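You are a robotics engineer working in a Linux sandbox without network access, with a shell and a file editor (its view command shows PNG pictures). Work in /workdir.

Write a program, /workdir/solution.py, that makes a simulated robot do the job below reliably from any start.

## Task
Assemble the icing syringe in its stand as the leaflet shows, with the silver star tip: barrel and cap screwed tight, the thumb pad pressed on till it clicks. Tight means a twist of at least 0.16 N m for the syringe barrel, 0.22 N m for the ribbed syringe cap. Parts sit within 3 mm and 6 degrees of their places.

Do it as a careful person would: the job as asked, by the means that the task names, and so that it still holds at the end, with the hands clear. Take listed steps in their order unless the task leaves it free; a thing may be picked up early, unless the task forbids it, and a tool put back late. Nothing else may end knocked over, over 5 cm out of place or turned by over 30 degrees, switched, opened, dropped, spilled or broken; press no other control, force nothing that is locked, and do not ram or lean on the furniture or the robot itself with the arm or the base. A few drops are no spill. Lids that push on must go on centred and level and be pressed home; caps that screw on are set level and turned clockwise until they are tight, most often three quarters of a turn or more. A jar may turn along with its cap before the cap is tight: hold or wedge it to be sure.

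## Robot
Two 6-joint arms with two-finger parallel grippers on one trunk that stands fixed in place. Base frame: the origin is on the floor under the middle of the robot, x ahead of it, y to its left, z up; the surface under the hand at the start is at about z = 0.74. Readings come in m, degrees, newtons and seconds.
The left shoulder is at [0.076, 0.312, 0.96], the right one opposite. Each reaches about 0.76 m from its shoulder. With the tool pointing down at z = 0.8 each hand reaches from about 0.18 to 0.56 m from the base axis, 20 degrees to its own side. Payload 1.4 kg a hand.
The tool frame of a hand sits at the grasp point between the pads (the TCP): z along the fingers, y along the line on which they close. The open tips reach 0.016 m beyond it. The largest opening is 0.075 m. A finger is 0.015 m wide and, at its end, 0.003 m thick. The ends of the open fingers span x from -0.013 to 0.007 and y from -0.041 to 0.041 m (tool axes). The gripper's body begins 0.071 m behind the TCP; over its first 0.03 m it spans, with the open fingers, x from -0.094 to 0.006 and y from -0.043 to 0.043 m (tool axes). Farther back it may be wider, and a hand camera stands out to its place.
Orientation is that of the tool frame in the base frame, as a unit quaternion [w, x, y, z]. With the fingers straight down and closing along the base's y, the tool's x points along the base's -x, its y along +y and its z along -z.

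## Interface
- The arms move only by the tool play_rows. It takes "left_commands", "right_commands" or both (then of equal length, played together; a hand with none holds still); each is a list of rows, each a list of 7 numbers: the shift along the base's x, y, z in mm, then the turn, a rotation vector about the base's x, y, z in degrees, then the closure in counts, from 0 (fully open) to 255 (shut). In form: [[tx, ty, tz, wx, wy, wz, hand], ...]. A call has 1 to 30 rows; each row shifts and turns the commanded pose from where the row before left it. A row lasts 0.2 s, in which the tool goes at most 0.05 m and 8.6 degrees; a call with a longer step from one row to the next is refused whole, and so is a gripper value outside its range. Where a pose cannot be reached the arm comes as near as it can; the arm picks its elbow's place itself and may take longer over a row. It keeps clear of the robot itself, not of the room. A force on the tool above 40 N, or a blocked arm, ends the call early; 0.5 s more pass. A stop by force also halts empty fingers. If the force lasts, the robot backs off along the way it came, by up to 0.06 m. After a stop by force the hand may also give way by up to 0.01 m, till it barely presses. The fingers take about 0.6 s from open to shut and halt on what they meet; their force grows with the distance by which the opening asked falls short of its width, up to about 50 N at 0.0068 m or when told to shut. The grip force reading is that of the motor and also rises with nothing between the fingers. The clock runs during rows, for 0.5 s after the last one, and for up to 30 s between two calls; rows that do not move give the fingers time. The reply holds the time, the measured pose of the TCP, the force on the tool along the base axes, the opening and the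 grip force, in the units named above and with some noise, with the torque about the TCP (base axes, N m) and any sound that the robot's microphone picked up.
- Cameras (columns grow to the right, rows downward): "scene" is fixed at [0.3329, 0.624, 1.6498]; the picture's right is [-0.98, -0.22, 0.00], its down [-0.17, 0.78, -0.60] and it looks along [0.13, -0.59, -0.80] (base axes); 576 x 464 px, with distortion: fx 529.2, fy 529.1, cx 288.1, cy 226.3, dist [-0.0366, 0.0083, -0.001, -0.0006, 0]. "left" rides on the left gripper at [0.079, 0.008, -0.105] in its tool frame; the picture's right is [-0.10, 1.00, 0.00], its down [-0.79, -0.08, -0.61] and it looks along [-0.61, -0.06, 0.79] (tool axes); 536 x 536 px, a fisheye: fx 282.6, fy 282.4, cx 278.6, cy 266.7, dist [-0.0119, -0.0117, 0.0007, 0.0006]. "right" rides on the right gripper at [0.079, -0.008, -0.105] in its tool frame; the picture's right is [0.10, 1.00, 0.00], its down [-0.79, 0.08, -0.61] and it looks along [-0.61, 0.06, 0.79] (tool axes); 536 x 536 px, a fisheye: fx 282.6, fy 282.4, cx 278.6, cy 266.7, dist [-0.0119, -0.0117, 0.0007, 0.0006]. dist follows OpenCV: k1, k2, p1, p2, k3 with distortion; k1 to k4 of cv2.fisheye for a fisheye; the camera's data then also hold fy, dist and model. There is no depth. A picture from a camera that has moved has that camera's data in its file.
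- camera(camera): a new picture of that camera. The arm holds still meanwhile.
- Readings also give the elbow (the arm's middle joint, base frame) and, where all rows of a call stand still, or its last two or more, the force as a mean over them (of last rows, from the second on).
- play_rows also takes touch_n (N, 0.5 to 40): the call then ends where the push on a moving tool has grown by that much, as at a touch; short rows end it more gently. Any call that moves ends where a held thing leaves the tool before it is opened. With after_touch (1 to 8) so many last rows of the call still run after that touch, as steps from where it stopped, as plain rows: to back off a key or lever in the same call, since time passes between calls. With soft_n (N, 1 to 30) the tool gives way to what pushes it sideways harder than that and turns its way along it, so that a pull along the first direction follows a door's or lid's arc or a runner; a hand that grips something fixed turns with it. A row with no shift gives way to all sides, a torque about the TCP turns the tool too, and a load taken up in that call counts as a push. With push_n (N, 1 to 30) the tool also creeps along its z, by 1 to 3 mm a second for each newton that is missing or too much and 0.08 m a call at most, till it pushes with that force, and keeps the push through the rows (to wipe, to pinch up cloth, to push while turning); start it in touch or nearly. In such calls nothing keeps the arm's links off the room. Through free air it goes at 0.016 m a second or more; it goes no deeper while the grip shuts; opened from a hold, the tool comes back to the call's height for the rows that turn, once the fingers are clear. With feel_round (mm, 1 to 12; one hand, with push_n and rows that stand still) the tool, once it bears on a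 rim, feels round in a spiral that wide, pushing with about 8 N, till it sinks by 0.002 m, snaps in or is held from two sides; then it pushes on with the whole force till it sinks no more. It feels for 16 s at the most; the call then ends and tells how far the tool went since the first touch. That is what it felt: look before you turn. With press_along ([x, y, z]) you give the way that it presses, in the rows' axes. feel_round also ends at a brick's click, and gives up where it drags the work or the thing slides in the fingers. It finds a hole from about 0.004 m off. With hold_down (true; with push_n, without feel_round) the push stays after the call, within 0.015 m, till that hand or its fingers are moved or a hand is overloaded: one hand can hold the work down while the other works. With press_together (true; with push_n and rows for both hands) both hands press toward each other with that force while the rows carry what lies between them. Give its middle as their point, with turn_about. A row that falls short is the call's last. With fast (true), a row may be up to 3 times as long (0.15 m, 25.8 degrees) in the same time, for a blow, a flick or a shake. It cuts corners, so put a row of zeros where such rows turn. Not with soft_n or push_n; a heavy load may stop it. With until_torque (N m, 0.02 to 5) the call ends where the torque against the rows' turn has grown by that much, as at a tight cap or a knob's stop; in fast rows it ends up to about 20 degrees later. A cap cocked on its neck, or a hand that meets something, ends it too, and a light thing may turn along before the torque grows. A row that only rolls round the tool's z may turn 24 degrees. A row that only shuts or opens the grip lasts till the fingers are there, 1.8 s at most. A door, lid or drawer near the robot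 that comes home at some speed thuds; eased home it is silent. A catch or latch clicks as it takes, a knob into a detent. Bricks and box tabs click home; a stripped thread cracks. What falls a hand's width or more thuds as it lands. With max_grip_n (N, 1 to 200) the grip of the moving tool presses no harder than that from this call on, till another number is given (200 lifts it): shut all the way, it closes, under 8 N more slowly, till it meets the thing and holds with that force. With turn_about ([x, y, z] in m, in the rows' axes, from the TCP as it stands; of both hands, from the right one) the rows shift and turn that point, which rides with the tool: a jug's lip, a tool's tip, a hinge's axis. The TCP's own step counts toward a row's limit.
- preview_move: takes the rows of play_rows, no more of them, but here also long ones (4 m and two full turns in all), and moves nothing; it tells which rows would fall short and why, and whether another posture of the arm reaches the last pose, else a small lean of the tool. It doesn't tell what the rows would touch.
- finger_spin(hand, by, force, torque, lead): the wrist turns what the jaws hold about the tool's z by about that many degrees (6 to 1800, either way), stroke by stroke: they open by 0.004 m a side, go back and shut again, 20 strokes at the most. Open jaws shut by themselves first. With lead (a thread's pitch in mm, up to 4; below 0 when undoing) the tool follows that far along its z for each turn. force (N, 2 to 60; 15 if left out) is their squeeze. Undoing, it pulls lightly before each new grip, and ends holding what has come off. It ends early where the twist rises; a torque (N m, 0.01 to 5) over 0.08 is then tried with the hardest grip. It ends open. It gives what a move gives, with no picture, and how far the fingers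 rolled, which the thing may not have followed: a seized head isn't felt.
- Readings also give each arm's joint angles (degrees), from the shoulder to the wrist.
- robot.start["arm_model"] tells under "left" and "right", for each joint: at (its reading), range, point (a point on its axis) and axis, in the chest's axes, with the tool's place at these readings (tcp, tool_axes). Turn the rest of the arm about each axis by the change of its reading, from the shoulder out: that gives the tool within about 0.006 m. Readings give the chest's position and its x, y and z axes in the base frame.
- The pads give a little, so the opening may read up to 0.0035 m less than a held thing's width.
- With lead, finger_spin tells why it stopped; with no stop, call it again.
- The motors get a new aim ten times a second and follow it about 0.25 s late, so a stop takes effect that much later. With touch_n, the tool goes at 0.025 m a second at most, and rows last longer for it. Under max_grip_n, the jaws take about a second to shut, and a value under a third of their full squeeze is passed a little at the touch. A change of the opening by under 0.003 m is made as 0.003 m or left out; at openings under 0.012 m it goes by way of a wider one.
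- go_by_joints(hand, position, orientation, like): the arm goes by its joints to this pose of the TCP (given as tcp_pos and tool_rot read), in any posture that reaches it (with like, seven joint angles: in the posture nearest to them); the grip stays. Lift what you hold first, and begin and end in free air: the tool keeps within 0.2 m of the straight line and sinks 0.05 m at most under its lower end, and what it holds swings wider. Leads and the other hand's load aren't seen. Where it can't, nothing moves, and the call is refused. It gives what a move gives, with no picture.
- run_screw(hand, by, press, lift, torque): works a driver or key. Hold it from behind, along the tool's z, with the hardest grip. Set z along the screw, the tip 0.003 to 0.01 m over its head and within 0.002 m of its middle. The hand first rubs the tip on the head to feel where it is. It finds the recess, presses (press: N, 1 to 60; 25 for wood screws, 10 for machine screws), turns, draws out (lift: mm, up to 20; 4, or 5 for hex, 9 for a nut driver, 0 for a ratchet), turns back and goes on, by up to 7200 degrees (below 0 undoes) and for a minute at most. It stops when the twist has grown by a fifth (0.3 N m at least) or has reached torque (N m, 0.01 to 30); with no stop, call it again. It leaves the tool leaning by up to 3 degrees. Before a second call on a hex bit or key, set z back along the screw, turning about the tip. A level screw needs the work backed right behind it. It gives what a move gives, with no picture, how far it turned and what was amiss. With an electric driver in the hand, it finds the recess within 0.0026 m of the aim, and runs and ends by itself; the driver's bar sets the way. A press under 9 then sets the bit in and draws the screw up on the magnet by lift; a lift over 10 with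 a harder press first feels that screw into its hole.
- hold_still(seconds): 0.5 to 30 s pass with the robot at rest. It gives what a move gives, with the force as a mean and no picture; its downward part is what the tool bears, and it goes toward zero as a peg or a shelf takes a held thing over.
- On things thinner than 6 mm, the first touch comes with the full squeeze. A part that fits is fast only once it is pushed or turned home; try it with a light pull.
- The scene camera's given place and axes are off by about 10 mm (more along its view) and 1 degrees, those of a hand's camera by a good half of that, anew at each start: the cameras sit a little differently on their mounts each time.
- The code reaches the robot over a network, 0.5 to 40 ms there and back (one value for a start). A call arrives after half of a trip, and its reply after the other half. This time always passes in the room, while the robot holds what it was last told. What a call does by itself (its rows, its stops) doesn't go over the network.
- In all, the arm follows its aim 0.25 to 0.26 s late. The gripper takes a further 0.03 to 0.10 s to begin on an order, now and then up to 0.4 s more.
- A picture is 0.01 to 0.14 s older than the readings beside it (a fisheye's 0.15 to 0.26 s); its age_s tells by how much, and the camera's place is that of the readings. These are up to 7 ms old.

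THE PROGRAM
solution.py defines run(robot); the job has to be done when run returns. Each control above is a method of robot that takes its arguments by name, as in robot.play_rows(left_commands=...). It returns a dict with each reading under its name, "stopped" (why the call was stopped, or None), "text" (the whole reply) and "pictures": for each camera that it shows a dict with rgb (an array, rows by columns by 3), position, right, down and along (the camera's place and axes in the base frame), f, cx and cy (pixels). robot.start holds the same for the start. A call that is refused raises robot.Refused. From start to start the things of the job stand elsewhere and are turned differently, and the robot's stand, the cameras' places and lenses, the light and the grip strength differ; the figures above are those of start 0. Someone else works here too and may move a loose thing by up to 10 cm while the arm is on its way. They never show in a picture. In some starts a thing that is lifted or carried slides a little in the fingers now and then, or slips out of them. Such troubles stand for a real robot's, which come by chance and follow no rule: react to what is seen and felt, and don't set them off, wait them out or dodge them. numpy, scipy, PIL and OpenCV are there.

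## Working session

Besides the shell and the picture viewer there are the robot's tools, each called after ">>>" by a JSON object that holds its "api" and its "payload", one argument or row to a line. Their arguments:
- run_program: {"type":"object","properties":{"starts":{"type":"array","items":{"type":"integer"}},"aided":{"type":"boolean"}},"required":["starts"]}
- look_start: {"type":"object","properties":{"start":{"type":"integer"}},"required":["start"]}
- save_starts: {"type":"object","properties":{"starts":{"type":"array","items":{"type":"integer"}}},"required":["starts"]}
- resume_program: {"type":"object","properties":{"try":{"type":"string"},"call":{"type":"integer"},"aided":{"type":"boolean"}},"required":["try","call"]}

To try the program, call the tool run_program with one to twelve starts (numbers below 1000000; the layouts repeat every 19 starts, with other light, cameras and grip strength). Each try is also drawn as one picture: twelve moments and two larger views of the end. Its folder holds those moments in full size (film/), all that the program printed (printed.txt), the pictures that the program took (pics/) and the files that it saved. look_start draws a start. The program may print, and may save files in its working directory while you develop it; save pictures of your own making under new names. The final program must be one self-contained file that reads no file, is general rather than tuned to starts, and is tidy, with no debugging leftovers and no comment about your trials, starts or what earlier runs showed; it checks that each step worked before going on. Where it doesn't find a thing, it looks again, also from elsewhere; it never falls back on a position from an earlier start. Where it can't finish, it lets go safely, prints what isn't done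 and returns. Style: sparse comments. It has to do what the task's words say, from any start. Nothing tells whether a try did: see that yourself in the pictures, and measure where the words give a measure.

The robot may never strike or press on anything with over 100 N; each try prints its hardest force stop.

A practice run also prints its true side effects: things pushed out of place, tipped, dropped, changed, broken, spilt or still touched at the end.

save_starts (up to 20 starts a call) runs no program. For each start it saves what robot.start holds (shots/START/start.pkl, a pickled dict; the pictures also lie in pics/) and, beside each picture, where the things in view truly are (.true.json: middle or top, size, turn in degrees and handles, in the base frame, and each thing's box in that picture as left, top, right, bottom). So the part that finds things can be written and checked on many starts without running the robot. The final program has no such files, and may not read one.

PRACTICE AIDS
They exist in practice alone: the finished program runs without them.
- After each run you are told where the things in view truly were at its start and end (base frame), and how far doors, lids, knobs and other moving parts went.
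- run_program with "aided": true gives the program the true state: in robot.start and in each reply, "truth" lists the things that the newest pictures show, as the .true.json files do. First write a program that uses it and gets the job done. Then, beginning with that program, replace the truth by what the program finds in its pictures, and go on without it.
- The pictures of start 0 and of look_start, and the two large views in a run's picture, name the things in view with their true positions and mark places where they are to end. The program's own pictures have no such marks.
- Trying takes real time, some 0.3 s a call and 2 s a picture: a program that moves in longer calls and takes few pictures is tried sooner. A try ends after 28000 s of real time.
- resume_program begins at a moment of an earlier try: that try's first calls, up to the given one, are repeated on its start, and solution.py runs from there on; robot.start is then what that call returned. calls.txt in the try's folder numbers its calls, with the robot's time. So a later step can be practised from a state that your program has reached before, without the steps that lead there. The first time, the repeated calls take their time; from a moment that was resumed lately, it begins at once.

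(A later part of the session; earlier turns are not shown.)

```bash
cd /workdir && cat src/job.py
```

```text
from work import *

# Heights of a part's foot in the stand: once in place, where it first meets its mate, where it is clear of
# everything, and where the hand may let go of it. Then the share of its edges that shows once it is in place,
# and how far the fingers may lean from its axis.
Seat = namedtuple('Seat', 'seat meet clear releases shows steepest', defaults=[0.4, 180])
SEATS = {'nose': Seat(0.056, 0.064, 0.081, [0.0565]),
         'tip': Seat(0.0418, 0.084, 0.1, [0.045, 0.05, 0.056, 0.062, 0.068], 0.55),
         'barrel': Seat(0.076, 0.086, 0.11, [0.085], 0.25, 1),
         'roll': Seat(0.095, 0.186, 0.202, [0.137, 0.142, 0.147, 0.153, 0.16]),
         'plunger': Seat(0.157, 0.187, 0.202, [0.161, 0.167, 0.173], 0.33),
         'grip': Seat(0.1683, 0.188, 0.253, [0.171, 0.175, 0.179]),
         'cap': Seat(0.1775, 0.218, 0.253, [0.1865], 0.4, 1),
         'pad': Seat(0.2345, 0.241, 0.255, [0.235], 0.4, 60)}
SCREWED, PITCH, CAP_TOP = ('barrel', 'cap'), 0.003, 0.1945
ATTEMPTS = 6
STOP = False
FINGERTIPS = np.array([0.004, 0, 0.015])


class Job(Worker):
    """The steps of the leaflet."""

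    def __init__(self, robot):
        super().__init__(robot)
        self.stand, self.site, self.turn, self.fitter = self.scene['stand'], None, np.eye(3), self.scene.arms[1]

    def level(self, z, aside=(0, 0)):
        return self.stand.pose @ pose(self.turn, [*aside, z])

    def height(self, thing):
        return (inv(self.stand.pose) @ thing.pose)[2, 3]

    def tilt(self, thing):
        return angle(thing.pose[:3, 2], self.stand.pose[:3, 2])

    def off_axis(self, thing):
        return norm(apply(inv(self.stand.pose), thing.centre)[:2])

    def goal(self, name):
        if name == 'stand':
            x = max(0.28, self.scene['board'].pose[0, 3] - 0.25)
            wish = x, np.sqrt(max(0.34 ** 2 - (x - 0.06) ** 2, 0.03)) - 0.3
            return Goal(pose(p=free_spots(self.scene, self.stand, [wish]))[None], 0.03)
        seat, turns = SEATS[name], spin(Z, rad(np.arange(0, 180, 15) if name == 'grip' else [0]))
        goal = Goal(self.stand.pose @ pose(turns, np.reshape(seat.releases, (-1, 1, 1)) * Z),
                    seat.clear - seat.releases[0], seat.steepest)
        if name == 'pad':
            left = self.scene.arms[0]
            T = self.stand.pose @ self.stem_grasp(left)
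            goal.sides, goal.other_hand = ('right',), (apply(T, hand_skin(0.012)), link_points(left, left.solve(T)[0]))
        return goal

    def place_stand(self):
        """Stand it level within reach: the finished syringe is too tall to be worked on farther out."""
        for _ in range(4):
            if (self.site is not None and self.stand.parent is self.scene['board']
                    and angle(self.stand.pose[:3, 2], Z) < 3 and norm(self.stand.pose[:3, 3] - self.site) < 0.025):
                return
            arm, T = self.bring(self.require(self.stand), self.goal('stand'))
            self.site = T[:3, 3]
            self.set_down(arm, T)
        raise Stuck('the stand does not stay where it is put')

    def fetch(self, name, regrip):
        """Bring a part over the stand. Gives the arm and the height at which to let go."""
        thing, seat = self.scene[name], SEATS[name]
        arm, T = self.bring(self.require(thing), self.goal(name), regrip)
        T = inv(self.stand.pose) @ T
        self.turn, release = T[:3, :3], T[2, 3]
        if T[2, 2] < 0:
            flip = pose(DOWN, thing.height * Z)
            thing.put(thing.pose @ flip, spread(0.7, 1), arm)
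            self.turn, release = (T @ flip)[:3, :3], (T @ flip)[2, 3]
        if name == 'pad':
            self.park(arm)
            self.steady_plunger(self.scene.other(arm))
        if self.off_axis(thing) > 0.012 or self.height(thing) > seat.clear:
            T = self.tool_for(arm, self.level(seat.clear))
            self.travel(arm, T if arm.solve(T)[1] > 4 else max(T, tipped(arm, T, 8), key=lambda T: arm.solve(T)[1]))
            self.look(arm, thing, self.stand)
        return arm, release

    def line_up(self, arm, T, height):
        """Hold the part just above pose T, so that the shoulder alone lands it there."""
        tool = self.tool_for(arm, T)
        q = arm.solve(tool)[0]
        q[1] += height / arm.motion_at(T[:3, 3], q)[2, 1]
        above = arm.links(q)[2]
        if abs(offset(arm.pose, above)[:3]).max() > 0.003:
            self.straight(arm, above, 0.004)
        arm.settle(above, (above @ inv(tool) @ T)[:3, 3], spread(np.array([150, 150, 400]) * height, np.array([1.3, 1.3, 0.7])), True)

    def enter(self, arm, z, aside):
        """Line the held part up and land it where it meets its mate, at height z."""
        thing = arm.held
        for height in (0.01, 0.004):
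            self.line_up(arm, self.level(z, aside), height)
            if height > 0.005:
                self.look(arm, thing, self.stand)
        q, point = arm.q.copy(), thing.pose[:3, 3]
        note('  above', offset(self.level(z), thing.pose), tru(self.scene, thing.name))
        q[1] += (self.level(z - 0.003)[2, 3] - point[2]) / arm.motion_at(point)[2, 1]
        arm.go(arm.commands(q, np.eye(6)[1], np.r_[-1.5 * Z, 0, 0, 0], apply(inv(arm.pose), point)))
        note('  landed', offset(self.level(z), thing.pose), tru(self.scene, thing.name))

    def lower(self, arm, poses, newtons=0):
        path = arm.solve(self.tool_for(arm, poses))[0]
        if not arm.follow(path, np.r_[-newtons * Z, 0, 0, 0], (inv(arm.pose) @ arm.held.pose)[:3, 3], rest=False):
            raise Stuck('the %s hand was stopped over the stand' % arm.side)

    def descend(self, arm, z):
        """Lower the held part in short steps, twisting it to and fro where it catches. Tells whether it got to height z."""
        thing, aim = arm.held, self.height(arm.held)
        while aim > z:
            aim = max(aim - 0.005, z)
            self.lower(arm, np.array([self.level(aim + 0.0025), self.level(aim)]))
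            note('  lowered', aim, offset(self.level(aim), thing.pose), arm.force[2], tru(self.scene, thing.name))
            if self.height(thing) > aim + 0.0025:
                if thing.name in SCREWED and aim < z + 0.004:
                    return True
                twists = pose(spin(Z, rad([7, 14, 20, 14, 7, 0, -7, -14, -20, -14, -7, 0])))
                self.lower(arm, self.level(self.height(thing) - 0.002) @ twists, 1.5)
                self.look(arm, thing)
                note('  wriggled', offset(self.level(aim), thing.pose), tru(self.scene, thing.name))
                if self.height(thing) > aim + 0.0025 or self.tilt(thing) > 10:
                    return False
        return True

    def put_in(self, arm, release):
        thing, seat = arm.held, SEATS[arm.held.name]
        for aside in [(0, 0), (0, 0), *polygon(0.0012, 3), *polygon(0.002, 4, 1)]:
            self.enter(arm, seat.meet, aside)
            if self.descend(arm, release):
                arm.relax()
                self.look(arm, thing)
                if self.height(thing) < release + 0.0045 and self.tilt(thing) < 10:
                    return
            note('RETRY', thing.name, offset(self.level(release), thing.pose))
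            thing.loosen(spread(1, 2))
            self.straight(arm, shifted(arm.pose, max(seat.meet + 0.012 - self.height(thing), 0.008) * Z), 0.004)
            self.look(arm, thing, self.stand)
            if self.tilt(thing) > 12:
                break
        raise Stuck('the %s does not go in' % thing.name)

    def leave(self, arm, thing, z):
        """Let go of a part that is now in the stand."""
        self.let_go(arm)
        thing.put(self.level(z), spread(0.7, 1.5), self.stand)

    def shows(self, arm, thing):
        """Whether a picture shows the part in the stand, at whatever height."""
        seat, view = SEATS[thing.name], self.look(arm, self.stand)
        if thing.name not in view.sightings:
            return False
        self.scene.reconsider(arm, view, thing, [self.level(z) for z in (seat.seat, seat.releases[0], seat.meet)], spread(3, 6), 5)
        sighting, uv = view.sightings[thing.name], view.project(apply(thing.pose, thing.shape.skin[:600]))
        green = np.average(sample(view.cue('green'), uv), weights=sample(view.free, uv) + 1e-6)
        note('CHECK', thing.name, sighting.score, sighting.count, green, offset(self.level(seat.seat), thing.pose), tru(self.scene, thing.name))
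        return sighting.count > 25 and sighting.score > seat.shows and (thing.name != 'roll' or green > 0.08)

    def shows_from_elsewhere(self, thing):
        for arm in self.scene.arms[::-1]:
            target = apply(self.level(SEATS[thing.name].seat), thing.height * Z)
            heading = target - arm.chain.base
            R = leaning(deg(np.arctan2(heading[1], heading[0])), 25)
            with suppress(Stuck):
                self.park(self.scene.other(arm))
                self.travel(arm, pose(R, target - R @ [0, 0, 0.06]), 0.01)
                if self.shows(arm, thing):
                    return True
        return False

    def seek_in_stand(self, thing):
        """A part that is nowhere on the table may have dropped into its place."""
        thing.put(self.level(SEATS[thing.name].seat), spread(0.7, 1.5), self.stand)
        if thing.name in SCREWED or not self.shows_from_elsewhere(thing):
            thing.forget()

    def check(self, arm, thing):
        """See that a part sits in its place."""
        if not self.shows(arm, thing) and not self.shows_from_elsewhere(thing):
            thing.forget()
            raise Stuck('the %s is not in the stand' % thing.name)
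        if abs(self.height(thing) - SEATS[thing.name].seat) > 0.004 or self.tilt(thing) > 7:
            thing.put(thing.pose, spread(2, 3), self.scene['board'])
            raise Stuck('the %s does not sit in its place' % thing.name)

    def turn_to(self, arm, roll, z, newtons=0):
        """Turn the hand about the stand's axis until its last joint is at the given angle. Gives the twist felt and the turn."""
        stand, by = self.stand.pose, roll - arm.q[5]
        for _ in range(3):
            t = np.linspace(0, 1, int(abs(by) / rad(6)) + 2)[1:]
            path = arm.solve(stand @ pose(spin(Z, by * t), np.outer(t, (z - self.hold[2, 3]) * Z)) @ self.hold)[0]
            by += roll - path[-1, 5]
        self.hold = inv(stand) @ arm.links(path[-1])[2]
        if not arm.follow(path, np.r_[-newtons * Z, 0, 0, 0], rest=not newtons):
            raise Stuck('the %s hand was stopped while turning' % arm.side)
        return arm.reply[arm.side + '_wrist_torque'][2], by

    def stroke(self, arm, seat):
        """Turn clockwise as far as the wrist goes, following the thread down. Tells whether the part got tight."""
        felt, slips = [0], False
        while arm.q[5] > rad(-100):
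            step = rad(9 if self.turns > 2.85 or felt[-1] > 0.06 else 30)
            twist, by = self.turn_to(arm, max(arm.q[5] - step, rad(-108)), self.top - self.sunk(seat), 2.5)
            self.turns, self.twists = self.turns - by / 2 / np.pi, self.twists + [twist]
            felt.append(twist - min(np.median(self.twists), 0.15))
            note('  turned', self.turns, twist, offset(self.stand.pose @ self.hold, arm.pose), tru(self.scene, 'barrel' if seat.seat < 0.1 else 'cap'))
            slips = len(felt) > 3 and felt[-3] > 0.12 and felt[-1] < felt[-3] + 0.03
            if felt[-1] > 0.34 or slips or norm(offset(self.stand.pose @ self.hold, arm.pose)[:2]) > 0.005:
                break
        return max(felt) > (0.28 if slips else 0.34)

    def sunk(self, seat):
        return min(PITCH * self.turns, seat.releases[0] - seat.seat)

    def start_thread(self, arm):
        """Give the held part a first turn, and see that this has drawn it onto the axis."""
        thing, seat, roll = arm.held, SEATS[arm.held.name], arm.q[5]
        self.hold = inv(self.stand.pose) @ self.tool_for(arm, self.level(seat.releases[0]))
        self.top, self.turns, self.twists = self.hold[2, 3], 0, []
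        self.stroke(arm, seat)
        arm.relax()
        self.look(arm, thing)
        note('THREAD', offset(self.level(seat.releases[0]), thing.pose), tru(self.scene, thing.name))
        if self.off_axis(thing) > 0.004 or self.height(thing) > seat.releases[0] + 0.003:
            self.turn_to(arm, roll, self.top + 0.001)
            raise Stuck('the %s does not take the thread' % thing.name)

    def screw(self, thing):
        """Turn a part on, stroke by stroke, until the twist shows that it is tight."""
        arm, seat, tight = self.fitter, SEATS[thing.name], False
        while not tight:
            if self.turns > 5.5:
                raise Stuck('the %s does not get tight' % thing.name)
            self.hold = pose(align(self.hold[:3, 2], -Z) @ self.hold[:3, :3], self.hold[2, 3] * Z)
            if norm(offset(arm.pose, self.stand.pose @ self.hold)[:3]) > 0.015:
                arm.set_gap(arm.width + PLAY)
                self.travel(arm, self.stand.pose @ self.hold @ BACK)
                self.look(arm, self.stand)
                self.straight(arm, self.stand.pose @ self.hold, 0.005)
            self.turn_to(arm, rad(108), self.hold[2, 3])
            self.look(arm, self.stand, thing)
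            note('  regrip', offset(self.stand.pose @ self.hold, arm.pose), tru(self.scene, thing.name))
            arm.set_gap(0, 20 if self.turns < 2 else 45)
            if abs(arm.gap - 2 * thing.shape.box[1, 0]) > 0.007:
                raise Stuck('the fingers did not get hold of the %s' % thing.name)
            tight = self.stroke(arm, seat)
            self.leave(arm, thing, seat.seat if tight else seat.releases[0] - self.sunk(seat))
        note('TIGHT', thing.name, self.turns, self.twists[-1], np.median(self.twists))

    def stem_grasp(self, arm):
        """The tool's pose, in the stand's frame, for gripping the stem from the side with the fingers on the cap."""
        heading, lean = grid(np.arange(0, 360, 5), [72, 78, 84]).T
        R = leaning(heading, lean)
        G = pose(R, np.outer(CAP_TOP - R[:, 2] @ [0.007, 0, 0.0155], Z) - 0.005 * R[:, :, 2] * [1, 1, 0])
        room = Room(self.scene, arm, [self.scene['plunger'], self.scene['cap']], False)
        T, gap = self.stand.pose @ G, 0.012 + PLAY
        cost, (i,) = cheapest(room, T, gap, effort(room, T, gap, 0.01) + (84 - lean) / 50)
        if cost >= NEVER:
            raise Stuck('the stem of the plunger is out of reach')
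        return G[i]

    def steady_plunger(self, arm):
        """Hold the stem with the fingers resting on the cap, so that no push reaches the roll."""
        G = self.stem_grasp(arm)
        at = lambda back, up: shifted(self.stand.pose @ G @ pose(p=-back * Z), up * Z)
        arm.set_gap(0.012 + PLAY)
        self.travel(arm, at(0.045, 0.005))
        for back in (0.02, 0):
            self.look(arm, self.scene['cap'])
            self.straight(arm, at(back, 0.005), 0.005)
        self.look(arm)
        arm.settle(at(0, 0.003), at(0, 0.003)[:3, 3], spread(np.array([1.5, 1.5, 2]), 2))
        arm.follow(arm.line(at(0, -0.002), 0.003)[0], np.r_[-0.5 * Z, 0, 0, 0], rest=False)
        note('  on cap', offset(at(0, 0), arm.pose), arm.force, tru(self.scene, 'plunger'))
        arm.set_gap(0, 50)
        note('  stem', arm.gap, offset(at(0, 0), arm.pose), tru(self.scene, 'plunger'))
        if not 0.007 < arm.gap < 0.015:
            raise Stuck('the fingers did not get hold of the stem')

    def press(self, arm, pad):
        """Press the pad on with the shut fingertips, harder and harder until it clicks."""
        arm.set_gap(0, 10)
        d = pad.centre - arm.chain.base
        R = leaning(deg(np.arctan2(d[1], d[0])), 10)
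        at = lambda up: pose(R, apply(pad.pose, pad.height * Z) + up * Z - R @ FINGERTIPS)
        self.travel(arm, at(0.02))
        self.look(arm, pad)
        self.straight(arm, at(0.004))
        arm.settle(at(0.004), apply(at(0.004), FINGERTIPS), spread(np.array([1.5, 1.5, 2]), 3))
        for newtons in (0, 5, 10, 15, 19, 23, 27, 30):
            done = arm.follow(arm.line(at(-0.001))[0], np.r_[-newtons * Z, 0, 0, 0], FINGERTIPS, rest=False)
            note('  press', newtons, offset(at(0), arm.pose), arm.force.tolist(), tru(self.scene, 'pad', 'plunger'))
            if arm.clicked or not done:
                break
        self.straight(arm, at(0.025))
        if not arm.clicked:
            raise Stuck('the pad did not click')

    def fit(self, name, regrip):
        """Do one step of the leaflet, or what is left of it."""
        thing, (left, right) = self.scene[name], self.scene.arms
        if thing.parent is not self.stand:
            right.clicked = False
            arm, release = self.fetch(name, regrip)
            self.put_in(arm, release)
            if name in SCREWED:
                self.start_thread(arm)
            self.leave(arm, thing, release - self.sunk(SEATS[name]) if name in SCREWED else SEATS[name].seat)
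            self.fitter = arm
        elif name == 'pad' and not right.clicked:
            self.steady_plunger(left)
        if name in SCREWED:
            self.screw(thing)
        if norm(self.fitter.pose[:2, 3] - self.stand.pose[:2, 3]) < 0.03:
            self.withdraw(self.fitter)
        self.check(self.fitter, thing)
        if name == 'pad':
            if not right.clicked:
                self.press(right, thing)
            self.let_go(left)
            self.withdraw(left)

    def clear_hands(self):
        """Get the hands away from the work, keeping hold of any loose part."""
        for arm in self.scene.arms[::-1]:
            arm.relax()
            if arm.held and arm.gap < arm.width - 0.004:
                arm.held.forget()
                arm.held = None
            with suppress(Stuck):
                if arm.held:
                    self.straight(arm, shifted(arm.pose, 0.03 * Z))
                else:
                    self.let_go(arm)
                    self.withdraw(arm)

    def do(self, name):
        """Try a step until it is done, looking at everything afresh after each mishap."""
        for attempt in range(ATTEMPTS):
            try:
                if attempt or not self.surveys:
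                    self.survey()
                self.place_stand()
                if not self.scene[name].known:
                    self.seek_in_stand(self.scene[name])
                return self.fit(name, attempt % 3 == 2)
            except Stuck as trouble:
                note('STUCK', trouble)
                if STOP: raise
                self.clear_hands()
                if attempt == ATTEMPTS - 1:
                    raise

    def finish(self):
        for arm in self.scene.arms:
            with suppress(Stuck):
                if arm.held:
                    self.put_away(arm)
            with suppress(Stuck):
                self.park(arm)


def run(robot):
    job, to_do = Job(robot), list(SEATS)
    try:
        while to_do:
            job.do(to_do[0])
            to_do.pop(0)
    except Stuck as trouble:
        print('Not done: %s (%s).' % (', '.join(to_do), trouble))
    job.finish()
```

```bash
cd /workdir && cat src/work.py src/grasp.py
```

```text
from scene import *
from grasp import *

SURVEY = np.array([(0.47, 0.5, 0.93, 12), (0.48, 0.3, 0.93, 12), (0.47, 0.08, 0.93, 12), (0.33, 0.12, 0.94, 0),
                   (0.27, 0.43, 0.97, 0)])
ELSEWHERE = np.array([(0, 0, 0, 0), (-0.04, 0.09, -0.01, -8), (0.04, -0.03, -0.02, 12)])
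SQUEEZE = {'roll': 4, 'stand': 50}
FAINT = {'barrel': 0.65, 'tip': 0.75, 'stand': 0.75}


class Worker:
    """Looks for parts, picks them up and puts them down."""

    def __init__(self, robot):
        self.scene, self.surveys = Scene(robot), 0

    def look(self, arm, *things, guesses=None):
        """Take a picture. The given things have to show where they are believed to be, or close by."""
        scene = self.scene
        if arm.held:
            arm.held.loosen(spread(0.4, 2) if arm.heavy else spread(0.15, 0.4))
        for thing in scene.things.values():
            if thing.name in RESTS and thing.parent is scene['board']:
                rolls = abs(thing.pose[2, 2]) < 0.7
                thing.loosen(spread(np.array([0.6, 0.6, 0.1]), 0.7) if rolls else spread(0.05, 0.05))
        view = scene.see(arm, scene.prepare(arm, arm.picture()))
        for thing in things:
            if thing.name in view.sightings and view.sightings[thing.name].count > 8:
                share = lambda: view.sightings[thing.name].score / FAINT.get(thing.name, 1)
                if guesses:
                    scene.reconsider(arm, view, thing, guesses, spread(3, 5))
                if share() < (0.9 if thing is arm.held else 0.7):
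                    scene.reconsider(arm, view, thing, scene.nearby(view, thing), scene.freedom(thing), 10)
                if share() < 0.5 and thing is arm.held:
                    scene.reconsider(arm, view, thing, scene.nearby(view, thing, 100), scene.freedom(thing), 10)
                note('   watch', thing.name, share(), view.sightings[thing.name].count)
                if share() < 0.3:
                    raise Stuck('the %s is not where it was' % thing.name)
        return view

    def travel(self, arm, T, least=-0.005):
        (q, slack), room = arm.solve(T), Room(self.scene, arm)
        if slack < 0 or room.clearance(q[None])[0] < least:
            raise Stuck('the %s hand cannot get to where it is needed' % arm.side)
        if abs(q - arm.q).max() > rad(1.5) and not arm.follow(room.route(q)):
            raise Stuck('the %s arm was stopped on its way' % arm.side)

    def hover(self, arm, x, y, z, lean):
        p = np.array([x, y * arm.sign, z])
        d = p - arm.chain.base
        self.travel(arm, pose(leaning(0.5 * deg(np.arctan2(d[1], d[0])), lean), p), 0.015)

    def park(self, arm):
        self.hover(arm, *SURVEY[-1])

    def straight(self, arm, T, step=0.008):
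        path, slack = arm.line(T, step)
        if slack < -1 or not arm.follow(path):
            raise Stuck('the %s arm cannot go straight on' % arm.side)

    def withdraw(self, arm):
        """Back the hand off along its fingers, and farther if it still straddles something tall."""
        backs = arm.pose @ pose(p=np.outer(np.arange(0.005, 0.09 if arm.pose[2, 2] < -0.7 else 0.05, 0.01), -Z))
        backs = backs[np.minimum.accumulate(arm.solve(backs)[1]) > 0]
        if len(backs):
            clear = Room(self.scene, arm).around(backs, 0) > 0.012
            clear[:4], clear[-1] = False, True
            self.straight(arm, backs[np.argmax(clear)])

    def survey(self):
        """Look over the whole table, from other places each time, and find the loose parts."""
        views, shift = [], ELSEWHERE[self.surveys % len(ELSEWHERE)]
        self.surveys += 1
        for arm in self.scene.arms:
            self.park(arm)
        for arm in self.scene.arms:
            for stop in SURVEY[:-1] + shift:
                with suppress(Stuck):
                    self.hover(arm, *stop)
                    views.append(self.look(arm))
            self.park(arm)
            views.append(self.look(arm))
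        self.scene.locate(views)

    def pick(self, thing, arm, G, width):
        """Take a part up. Gives False if from close by it turns out to lie otherwise than was thought."""
        arm.set_gap(width + PLAY)
        self.park(self.scene.other(arm))
        planned = thing.pose @ G
        self.travel(arm, planned @ BACK)
        self.look(arm, thing, guesses=rivals(thing, thing.pose)[1:])
        for back in (0.015, 0):
            moved = offset(planned, thing.pose @ G)
            if norm(moved[:3]) > 0.012 or norm(moved[3:]) > rad(12):
                note('MOVED', moved)
                self.withdraw(arm)
                return False
            self.straight(arm, thing.pose @ G @ pose(p=-back * Z), 0.004 + 0.25 * back)
            self.look(arm, thing)
        arm.settle(thing.pose @ G, (thing.pose @ G)[:3, 3], spread(np.array([1.5, 1.5, 1.2]), 2))
        note('  settled', offset(thing.pose @ G, arm.pose))
        arm.set_gap(0, SQUEEZE.get(thing.name, 25))
        note('  gap', arm.gap, width, arm.reply[arm.side + '_grasp_force'])
        if not -0.0055 - 0.004 * (thing.name == 'roll') < arm.gap - width < 0.004:
            arm.set_gap(max(width, arm.gap) + PLAY)
            raise Stuck('the fingers did not get hold of the %s' % thing.name)
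        self.scene.attach(thing, arm, G)
        arm.width = arm.gap
        rested = thing.centre[2]
        for _ in range(3):
            self.straight(arm, shifted(arm.pose, 0.03 * Z))
            self.look(arm, thing)
            note('  in hand', offset(inv(G), inv(arm.pose) @ thing.pose), 'gap', arm.gap, 'up', thing.centre[2] - rested)
            if thing.centre[2] > rested + 0.02:
                return True
        raise Stuck('the %s does not come up' % thing.name)

    def tool_for(self, arm, T):
        return T @ inv(arm.held.pose) @ arm.pose

    def set_down(self, arm, T):
        thing = arm.held
        self.travel(arm, self.tool_for(arm, shifted(T, 0.03 * Z)))
        self.look(arm, thing)
        self.straight(arm, self.tool_for(arm, shifted(T, 0.006 * Z)))
        self.look(arm, thing)
        self.straight(arm, self.tool_for(arm, shifted(T, -(0.009 if arm.heavy else 0.003) * Z)), 0.003)
        note('  down', offset(T, thing.pose))
        self.let_go(arm)
        self.scene.lay(thing, thing.pose, spread(2, 3))
        self.withdraw(arm)
        self.look(arm, thing)
        note('  left', offset(T, thing.pose))

    def put_away(self, arm):
        """Lay what the hand holds on the nearest free spot."""
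        thing = arm.held
        spot, = free_spots(self.scene, thing, [thing.centre[:2]])
        self.set_down(arm, shifted(thing.pose, spot - [*thing.centre[:2], apply(thing.pose, thing.shape.P)[:, 2].min()]))

    def let_go(self, arm):
        if arm.held:
            arm.held.put(arm.held.pose, spread(2, 3), self.scene['board'])
        arm.held = None
        self.scene.belief.fade(arm.sag, 0, NONE)
        arm.relax()
        arm.set_gap(arm.gap + PLAY + 0.002)

    @staticmethod
    def require(thing):
        if not thing.known:
            raise Stuck('the %s was not found' % thing.name)
        return thing

    def bring(self, thing, goal, regrip=False):
        """Get the part into a hand that can take it to the goal. Gives the arm and the part's pose there."""
        plan = Plan(self.scene, thing, goal)
        for _ in range(8):
            arm = thing.parent
            if arm not in self.scene.arms:
                arm, G, width = plan.pick()
                note('pick', thing.name, arm.side, plan.cost, 'beta', angle(G[:3, 2], -Z), apply(G, [0, 0, 0]))
                regrip = False
                if not self.pick(thing, arm, G, width):
                    continue
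            T, final = plan.place(arm, regrip)
            note('place', final, plan.cost)
            if final:
                return arm, T
            self.set_down(arm, T)
        raise Stuck('no useful grip on the %s was found' % thing.name)
from route import *

# Where a part can be held: half width, lower and upper end (mm), and the turns about its axis.
BANDS = {'stand': [(32.1, 52, 64, [0])],
         'nose': [(20, 0, 19.7, [30]), (16.7, 19.7, 29.9, [0, 20, 40])],
         'tip': [(12, 44.1, 53, [0]), (9, 28, 44, [0])],
         'barrel': [(22, 0, 92, [0]), (19.4, 92.3, 112, [0])],
         'roll': [(16, 4, 58, [0])],
         'plunger': [(6, 9, 76, [0])],
         'grip': [(25.5, 0, 9, [-45, -30, -15, 0, 15, 30, 45])],
         'cap': [(24.5, 0, 17, [0])],
         'pad': [(16, 10.2, 19.9, [0]), (8.8, 0, 6, [0])]}
FOLD = {'nose': 6, 'grip': 2}
PLAY, BACK, NEVER = 0.014, pose(p=[0, 0, -0.045]), 99.0


def likenesses(thing):
    """The turns that leave a part looking the same."""
    fold = FOLD.get(thing.name, 24)
    turns = pose(spin(Z, np.arange(fold) * 2 * np.pi / fold))
    return np.r_[turns, turns @ pose(DOWN, thing.height * Z)] if thing.name == 'roll' else turns


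def grasps(thing):
    """Poses of the tool in the part's frame, with the width held and a cost for how insecure the hold is."""
    found = []
    for r, z0, z1, turns in BANDS[thing.name]:
        heights = np.linspace(z0 + 2, z1 - 1, int(np.clip((z1 - z0) / 9, 3, 8)))
        lean, h, depth, turn = grid(np.arange(-180, 180, 12), heights, (3, 10, 13)[:2 + (z1 - z0 < 12)], turns).T
        R = leaning(turn, lean)
        G = pose(R, (np.outer(h, Z) - depth[:, None] * R[:, :, 2]) / 1000)
        x, _, z = apply(inv(G), np.outer(np.linspace(z0, z1, 60), Z) / 1000).T * 1000
        hold = np.clip(np.minimum.reduce([7 - x, 15.5 - z, 0.7 * (x - z + 19), z + 25]), 0, 6).mean(0) * (z1 - z0)
        P, width = apply(inv(G), thing.shape.skin[:500]), np.full(len(G), r / 500)
        wide = abs(P[..., 1]) > r / 1000 + 0.001
        clear = np.where(wide, hand_distance(P, r / 500) - 0.003, hand_distance(P, 1) - 0.012).min(1) > 0
        cost = 10 / (hold + 1e-3) + 3 * abs(h / 1000 - thing.middle[2])
        found.append([v[clear & (hold > 9)] for v in (G, width, cost)])
    return [np.concatenate(v) for v in zip(*found)]


def tipped(arm, T, degrees):
    """Tool poses with the fingers leaning farther away from the shoulder, which lets the hand go higher."""
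    out = unit((T[..., :3, 3] - arm.chain.base) * [1, 1, 0])
    return pose(rot(np.cross(out, Z) * rad(degrees)) @ T[..., :3, :3], T[..., :3, 3])


def effort(room, T, gap, rise, fine=0.7, margin=0.0):
    """A cost for having the tool at each pose, leaving other things aside. It must be able to back off and to rise."""
    arm, cost = room.arm, np.full(T.shape[:-2], NEVER)
    ok = T[..., 2, 3] - 0.11 * T[..., 2, 2] > TABLE + 0.04
    q, slack = arm.solve(T[ok])
    ok[ok] = slack > 2
    T, q, gap = T[ok], q[slack > 2], np.broadcast_to(gap, ok.shape)[ok]
    if len(T):
        raised = [shifted(T, min(rise, 0.045) * Z), shifted(T, rise * Z), tipped(arm, shifted(T, rise * Z), 8), T @ BACK]
        low, high, leant, back = arm.solve(np.array(raised))[1]
        slack = np.minimum.reduce([slack[slack > 2] - 1, low, np.maximum(high, leant - 2), back + 3])
        shut, wide = hand_corners(0), hand_corners(1) - hand_corners(0)
        tips, body = (room.height(apply(T, shut[part] + wide[part] * gap[:, None, None])) - margin
                      for part in (slice(22), slice(22, None)))
        sloping = deg(np.arccos(np.clip(-T[:, 2, 2], -1, 1))) / 90
        cost[ok] = np.where((slack > 1 + 1500 * margin) & (tips > 0.001) & (body > 0.004),
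                            1.5 / (abs(slack) + 1) + 0.0004 / (abs(tips) + 0.0005) + 0.003 / (abs(body) + 0.001)
                            + 0.6 * sloping ** 2 + 0.25 * q[:, 4] ** 2 + 0.02 * q[:, 5] ** 2
                            + fine * np.minimum(q[:, 2] - 0.1, 0) ** 2, NEVER)
    return cost


def crowding(room, T, gap, margin=0.0):
    """A cost for how near the hand comes to other things at each pose: shut, open, and on its way there."""
    gap = np.reshape(gap, (-1, 1))
    near = [room.around(T @ pose(p=[0, 0, -back]), gap) - back / 12 for back in (0, 0.02, 0.045)]
    near += [room.around(T, gap - PLAY), room.tree.query(link_points(room.arm, room.arm.solve(T)[0]))[0].min(1) - 0.05]
    near = np.min(near, 0) - margin
    return np.where(near > 0.001, 0.003 / (abs(near) + 0.001), NEVER)


def cheapest(room, T, gap, cost):
    """The cost and index of the best pose once other things are counted in."""
    T, gap, order = T.reshape(-1, 4, 4), np.broadcast_to(gap, cost.shape).ravel(), np.argsort(cost, axis=None)
    best = NEVER, 0
    for i in range(0, min(len(order), 3600), 60):
        some = order[i:i + 60]
        if cost.flat[some[0]] + 0.05 > best[0]:
            break
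        total = cost.flat[some] + crowding(room, T[some], gap[some])
        best = min(best, (total.min(), some[np.argmin(total)]))
    return best[0], np.unravel_index(best[1], cost.shape)


class Goal:
    """Poses in which a part may be let go: rows of equally good ones, each row higher and worse than the one before."""

    def __init__(self, poses, rise, steepest=180, sides=('left', 'right'), other_hand=None):
        self.poses, self.rise, self.steepest, self.sides, self.other_hand = poses, rise, steepest, sides, other_hand


class Plan:
    """How to get a part from where it is to its goal, with fresh grips on the way if need be."""
    LYING = {'tip': 82, 'plunger': 99, 'barrel': 90, 'roll': 90, 'pad': 96, 'cap': 90, 'nose': 90}
    REGRIP, MARGIN = 1.0, 0.0012

    def __init__(self, scene, thing, goal):
        self.scene, self.thing, self.goal = scene, thing, goal
        self.rooms = {arm: Room(scene, arm, [thing], False) for arm in scene.arms}
        self.G, self.width, self.insecure = grasps(thing)
        self.turns = likenesses(thing)
        self.value = {arm: self.to_goal(arm, self.G, self.width, self.MARGIN)[0] + self.insecure for arm in scene.arms}
        self.direct, self.stops = min(value.min() for value in self.value.values()), None

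    def tools(self, poses, G):
        return (np.reshape(poses, (-1, 1, 1, 4, 4)) @ self.turns) @ G[:, None]

    def to_goal(self, arm, G, width, margin):
        """The cost of reaching the goal with each grasp, and the tool's pose there."""
        goal, value, best = self.goal, np.full(len(G), NEVER), G.copy()
        room = Room(self.scene, arm, [self.thing], False)
        if goal.other_hand:
            room.add(*goal.other_hand)
        usable = np.flatnonzero((angle(G[:, :3, 2], -Z) <= goal.steepest + (0 if margin else 7)) & (arm.side in goal.sides))
        end_on = abs(unit((G @ arm.mount)[:, :3, 3] - self.thing.middle)[:, 2])
        blind = ramp(end_on, 0.91, 0.95) * (3 if margin else 1)
        for poses in goal.poses[:len(goal.poses) * len(usable)]:
            higher = poses[0, 2, 3] - goal.poses[0, 0, 2, 3]
            T = np.swapaxes(self.tools(poses, G[usable]), 0, 1).reshape(len(usable), -1, 4, 4)
            cost = 1.5 * effort(room, T, width[usable, None] + PLAY, goal.rise - higher, 1.5, margin) + 30 * higher
            cost += blind[usable, None]
            for k in np.argsort(cost, 1).T[:24 if goal.other_hand or not margin else 2]:
                i = np.flatnonzero(cost[np.arange(len(k)), k] + 0.1 < value[usable])
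                if len(i):
                    total = cost[i, k[i]] + crowding(room, T[i, k[i]], width[usable[i]] + PLAY, margin)
                    i, total = (v[total < value[usable[i]]] for v in (i, total))
                    value[usable[i]], best[usable[i]] = total, T[i, k[i]]
        return value, best

    def find_stops(self):
        """Poses in which the part could be put down, and what it costs to go on from each."""
        name, poses, extra = self.thing.name, [], []
        rests = [(0, a) for a in range(0, 360 // FOLD.get(name, 24), 15)] * (name != 'tip')
        rests += [(self.LYING[name], a) for a in range(0, 360, 30)] if name in self.LYING else []
        for spot in free_spots(self.scene, self.thing):
            for tilt, turn in rests:
                R = spin(Z, rad(turn)) @ spin(Y, rad(tilt))
                poses.append(pose(R, spot - [*(R @ self.thing.middle)[:2], (self.thing.shape.P @ R[2]).min()]))
                extra.append(self.REGRIP + tilt / 100)
        self.stops = np.array(poses)
        T = self.tools(self.stops, self.G)
        visits = {arm: effort(room, T, self.width[:, None] + PLAY, 0.03, margin=self.MARGIN).min(2) + 0.1
                  for arm, room in self.rooms.items()}
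        for _ in range(3):
            self.onward = extra + np.min([(visits[arm] + self.value[arm]).min(1) for arm in visits], 0)
            for arm in visits:
                self.value[arm] = np.minimum(self.value[arm], (visits[arm].T + self.onward).min(1) + self.insecure)

    def pick(self):
        """The arm, grasp and width for taking the part up."""
        T, options = self.tools(self.thing.pose, self.G)[0], []
        for arm, room in self.rooms.items():
            gap = self.width[:, None] + PLAY
            cost, (c, k) = cheapest(room, T, gap, effort(room, T, gap, 0.03) + self.value[arm][:, None])
            options.append((cost, arm, self.turns[k] @ self.G[c], self.width[c]))
        self.cost, *best = min(options, key=lambda o: o[0])
        if self.cost > self.direct + self.REGRIP + 1 and self.stops is None:
            self.find_stops()
            return self.pick()
        if self.cost >= NEVER:
            raise Stuck('there is no way to take the %s' % self.thing.name)
        return best

    def place(self, arm, regrip=False):
        """Where to take the part as it is now held, and whether that is its goal."""
        G, room, width = (inv(self.thing.pose) @ arm.pose)[None], self.rooms[arm], np.array([arm.gap + 0.001])
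        (cost,), (T,) = self.to_goal(arm, G, width, 0)
        cost += 20 * regrip
        options = [(cost, T @ inv(G[0]), True)]
        if cost > self.direct + self.REGRIP + 1:
            if self.stops is None:
                self.find_stops()
            T = self.tools(self.stops, G)
            cost, (i, _, k) = cheapest(room, T, width + PLAY, effort(room, T, width + PLAY, 0.03) + self.onward[:, None, None])
            options.append((cost + 0.5, self.stops[i] @ self.turns[k], False))
        self.cost, *best = min(options, key=lambda o: o[0])
        if self.cost >= NEVER:
            raise Stuck('there is nowhere to take the %s' % self.thing.name)
        return best


def free_spots(scene, thing, wishes=((0.33, 0.12), (0.34, -0.24), (0.34, 0.3), (0.44, 0.04))):
    """For each wish, the nearest level spot with room around it."""
    board, size = scene['board'].pose[:3, 3], min(thing.size, 0.06)
    spots = grid(np.arange(max(0.27, board[0] - 0.31 + size), 0.56, 0.01), np.arange(-0.45, 0.45, 0.01), [TABLE])
    beside = (abs(spots - board)[:, :2] - scene['board'].shape.box[1, :2]).max(1)
    spots[beside < 0, 2] = BOARD
    others = [apply(t.pose, t.shape.skin[:200]) for t in scene.things.values()
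              if t.known and thing not in (t, t.parent) and t.name not in ('table', 'board')]
    room = cKDTree(np.concatenate(others)[:, :2]).query(spots[:, :2])[0] - size
    cramped = 3 * np.maximum(0.06 - room, 0) + 9 * ((abs(beside) < size + 0.008) | (room < 0.02))
    return [spots[np.argmin(norm(spots[:, :2] - wish, axis=1) + cramped)] for wish in wishes]
```

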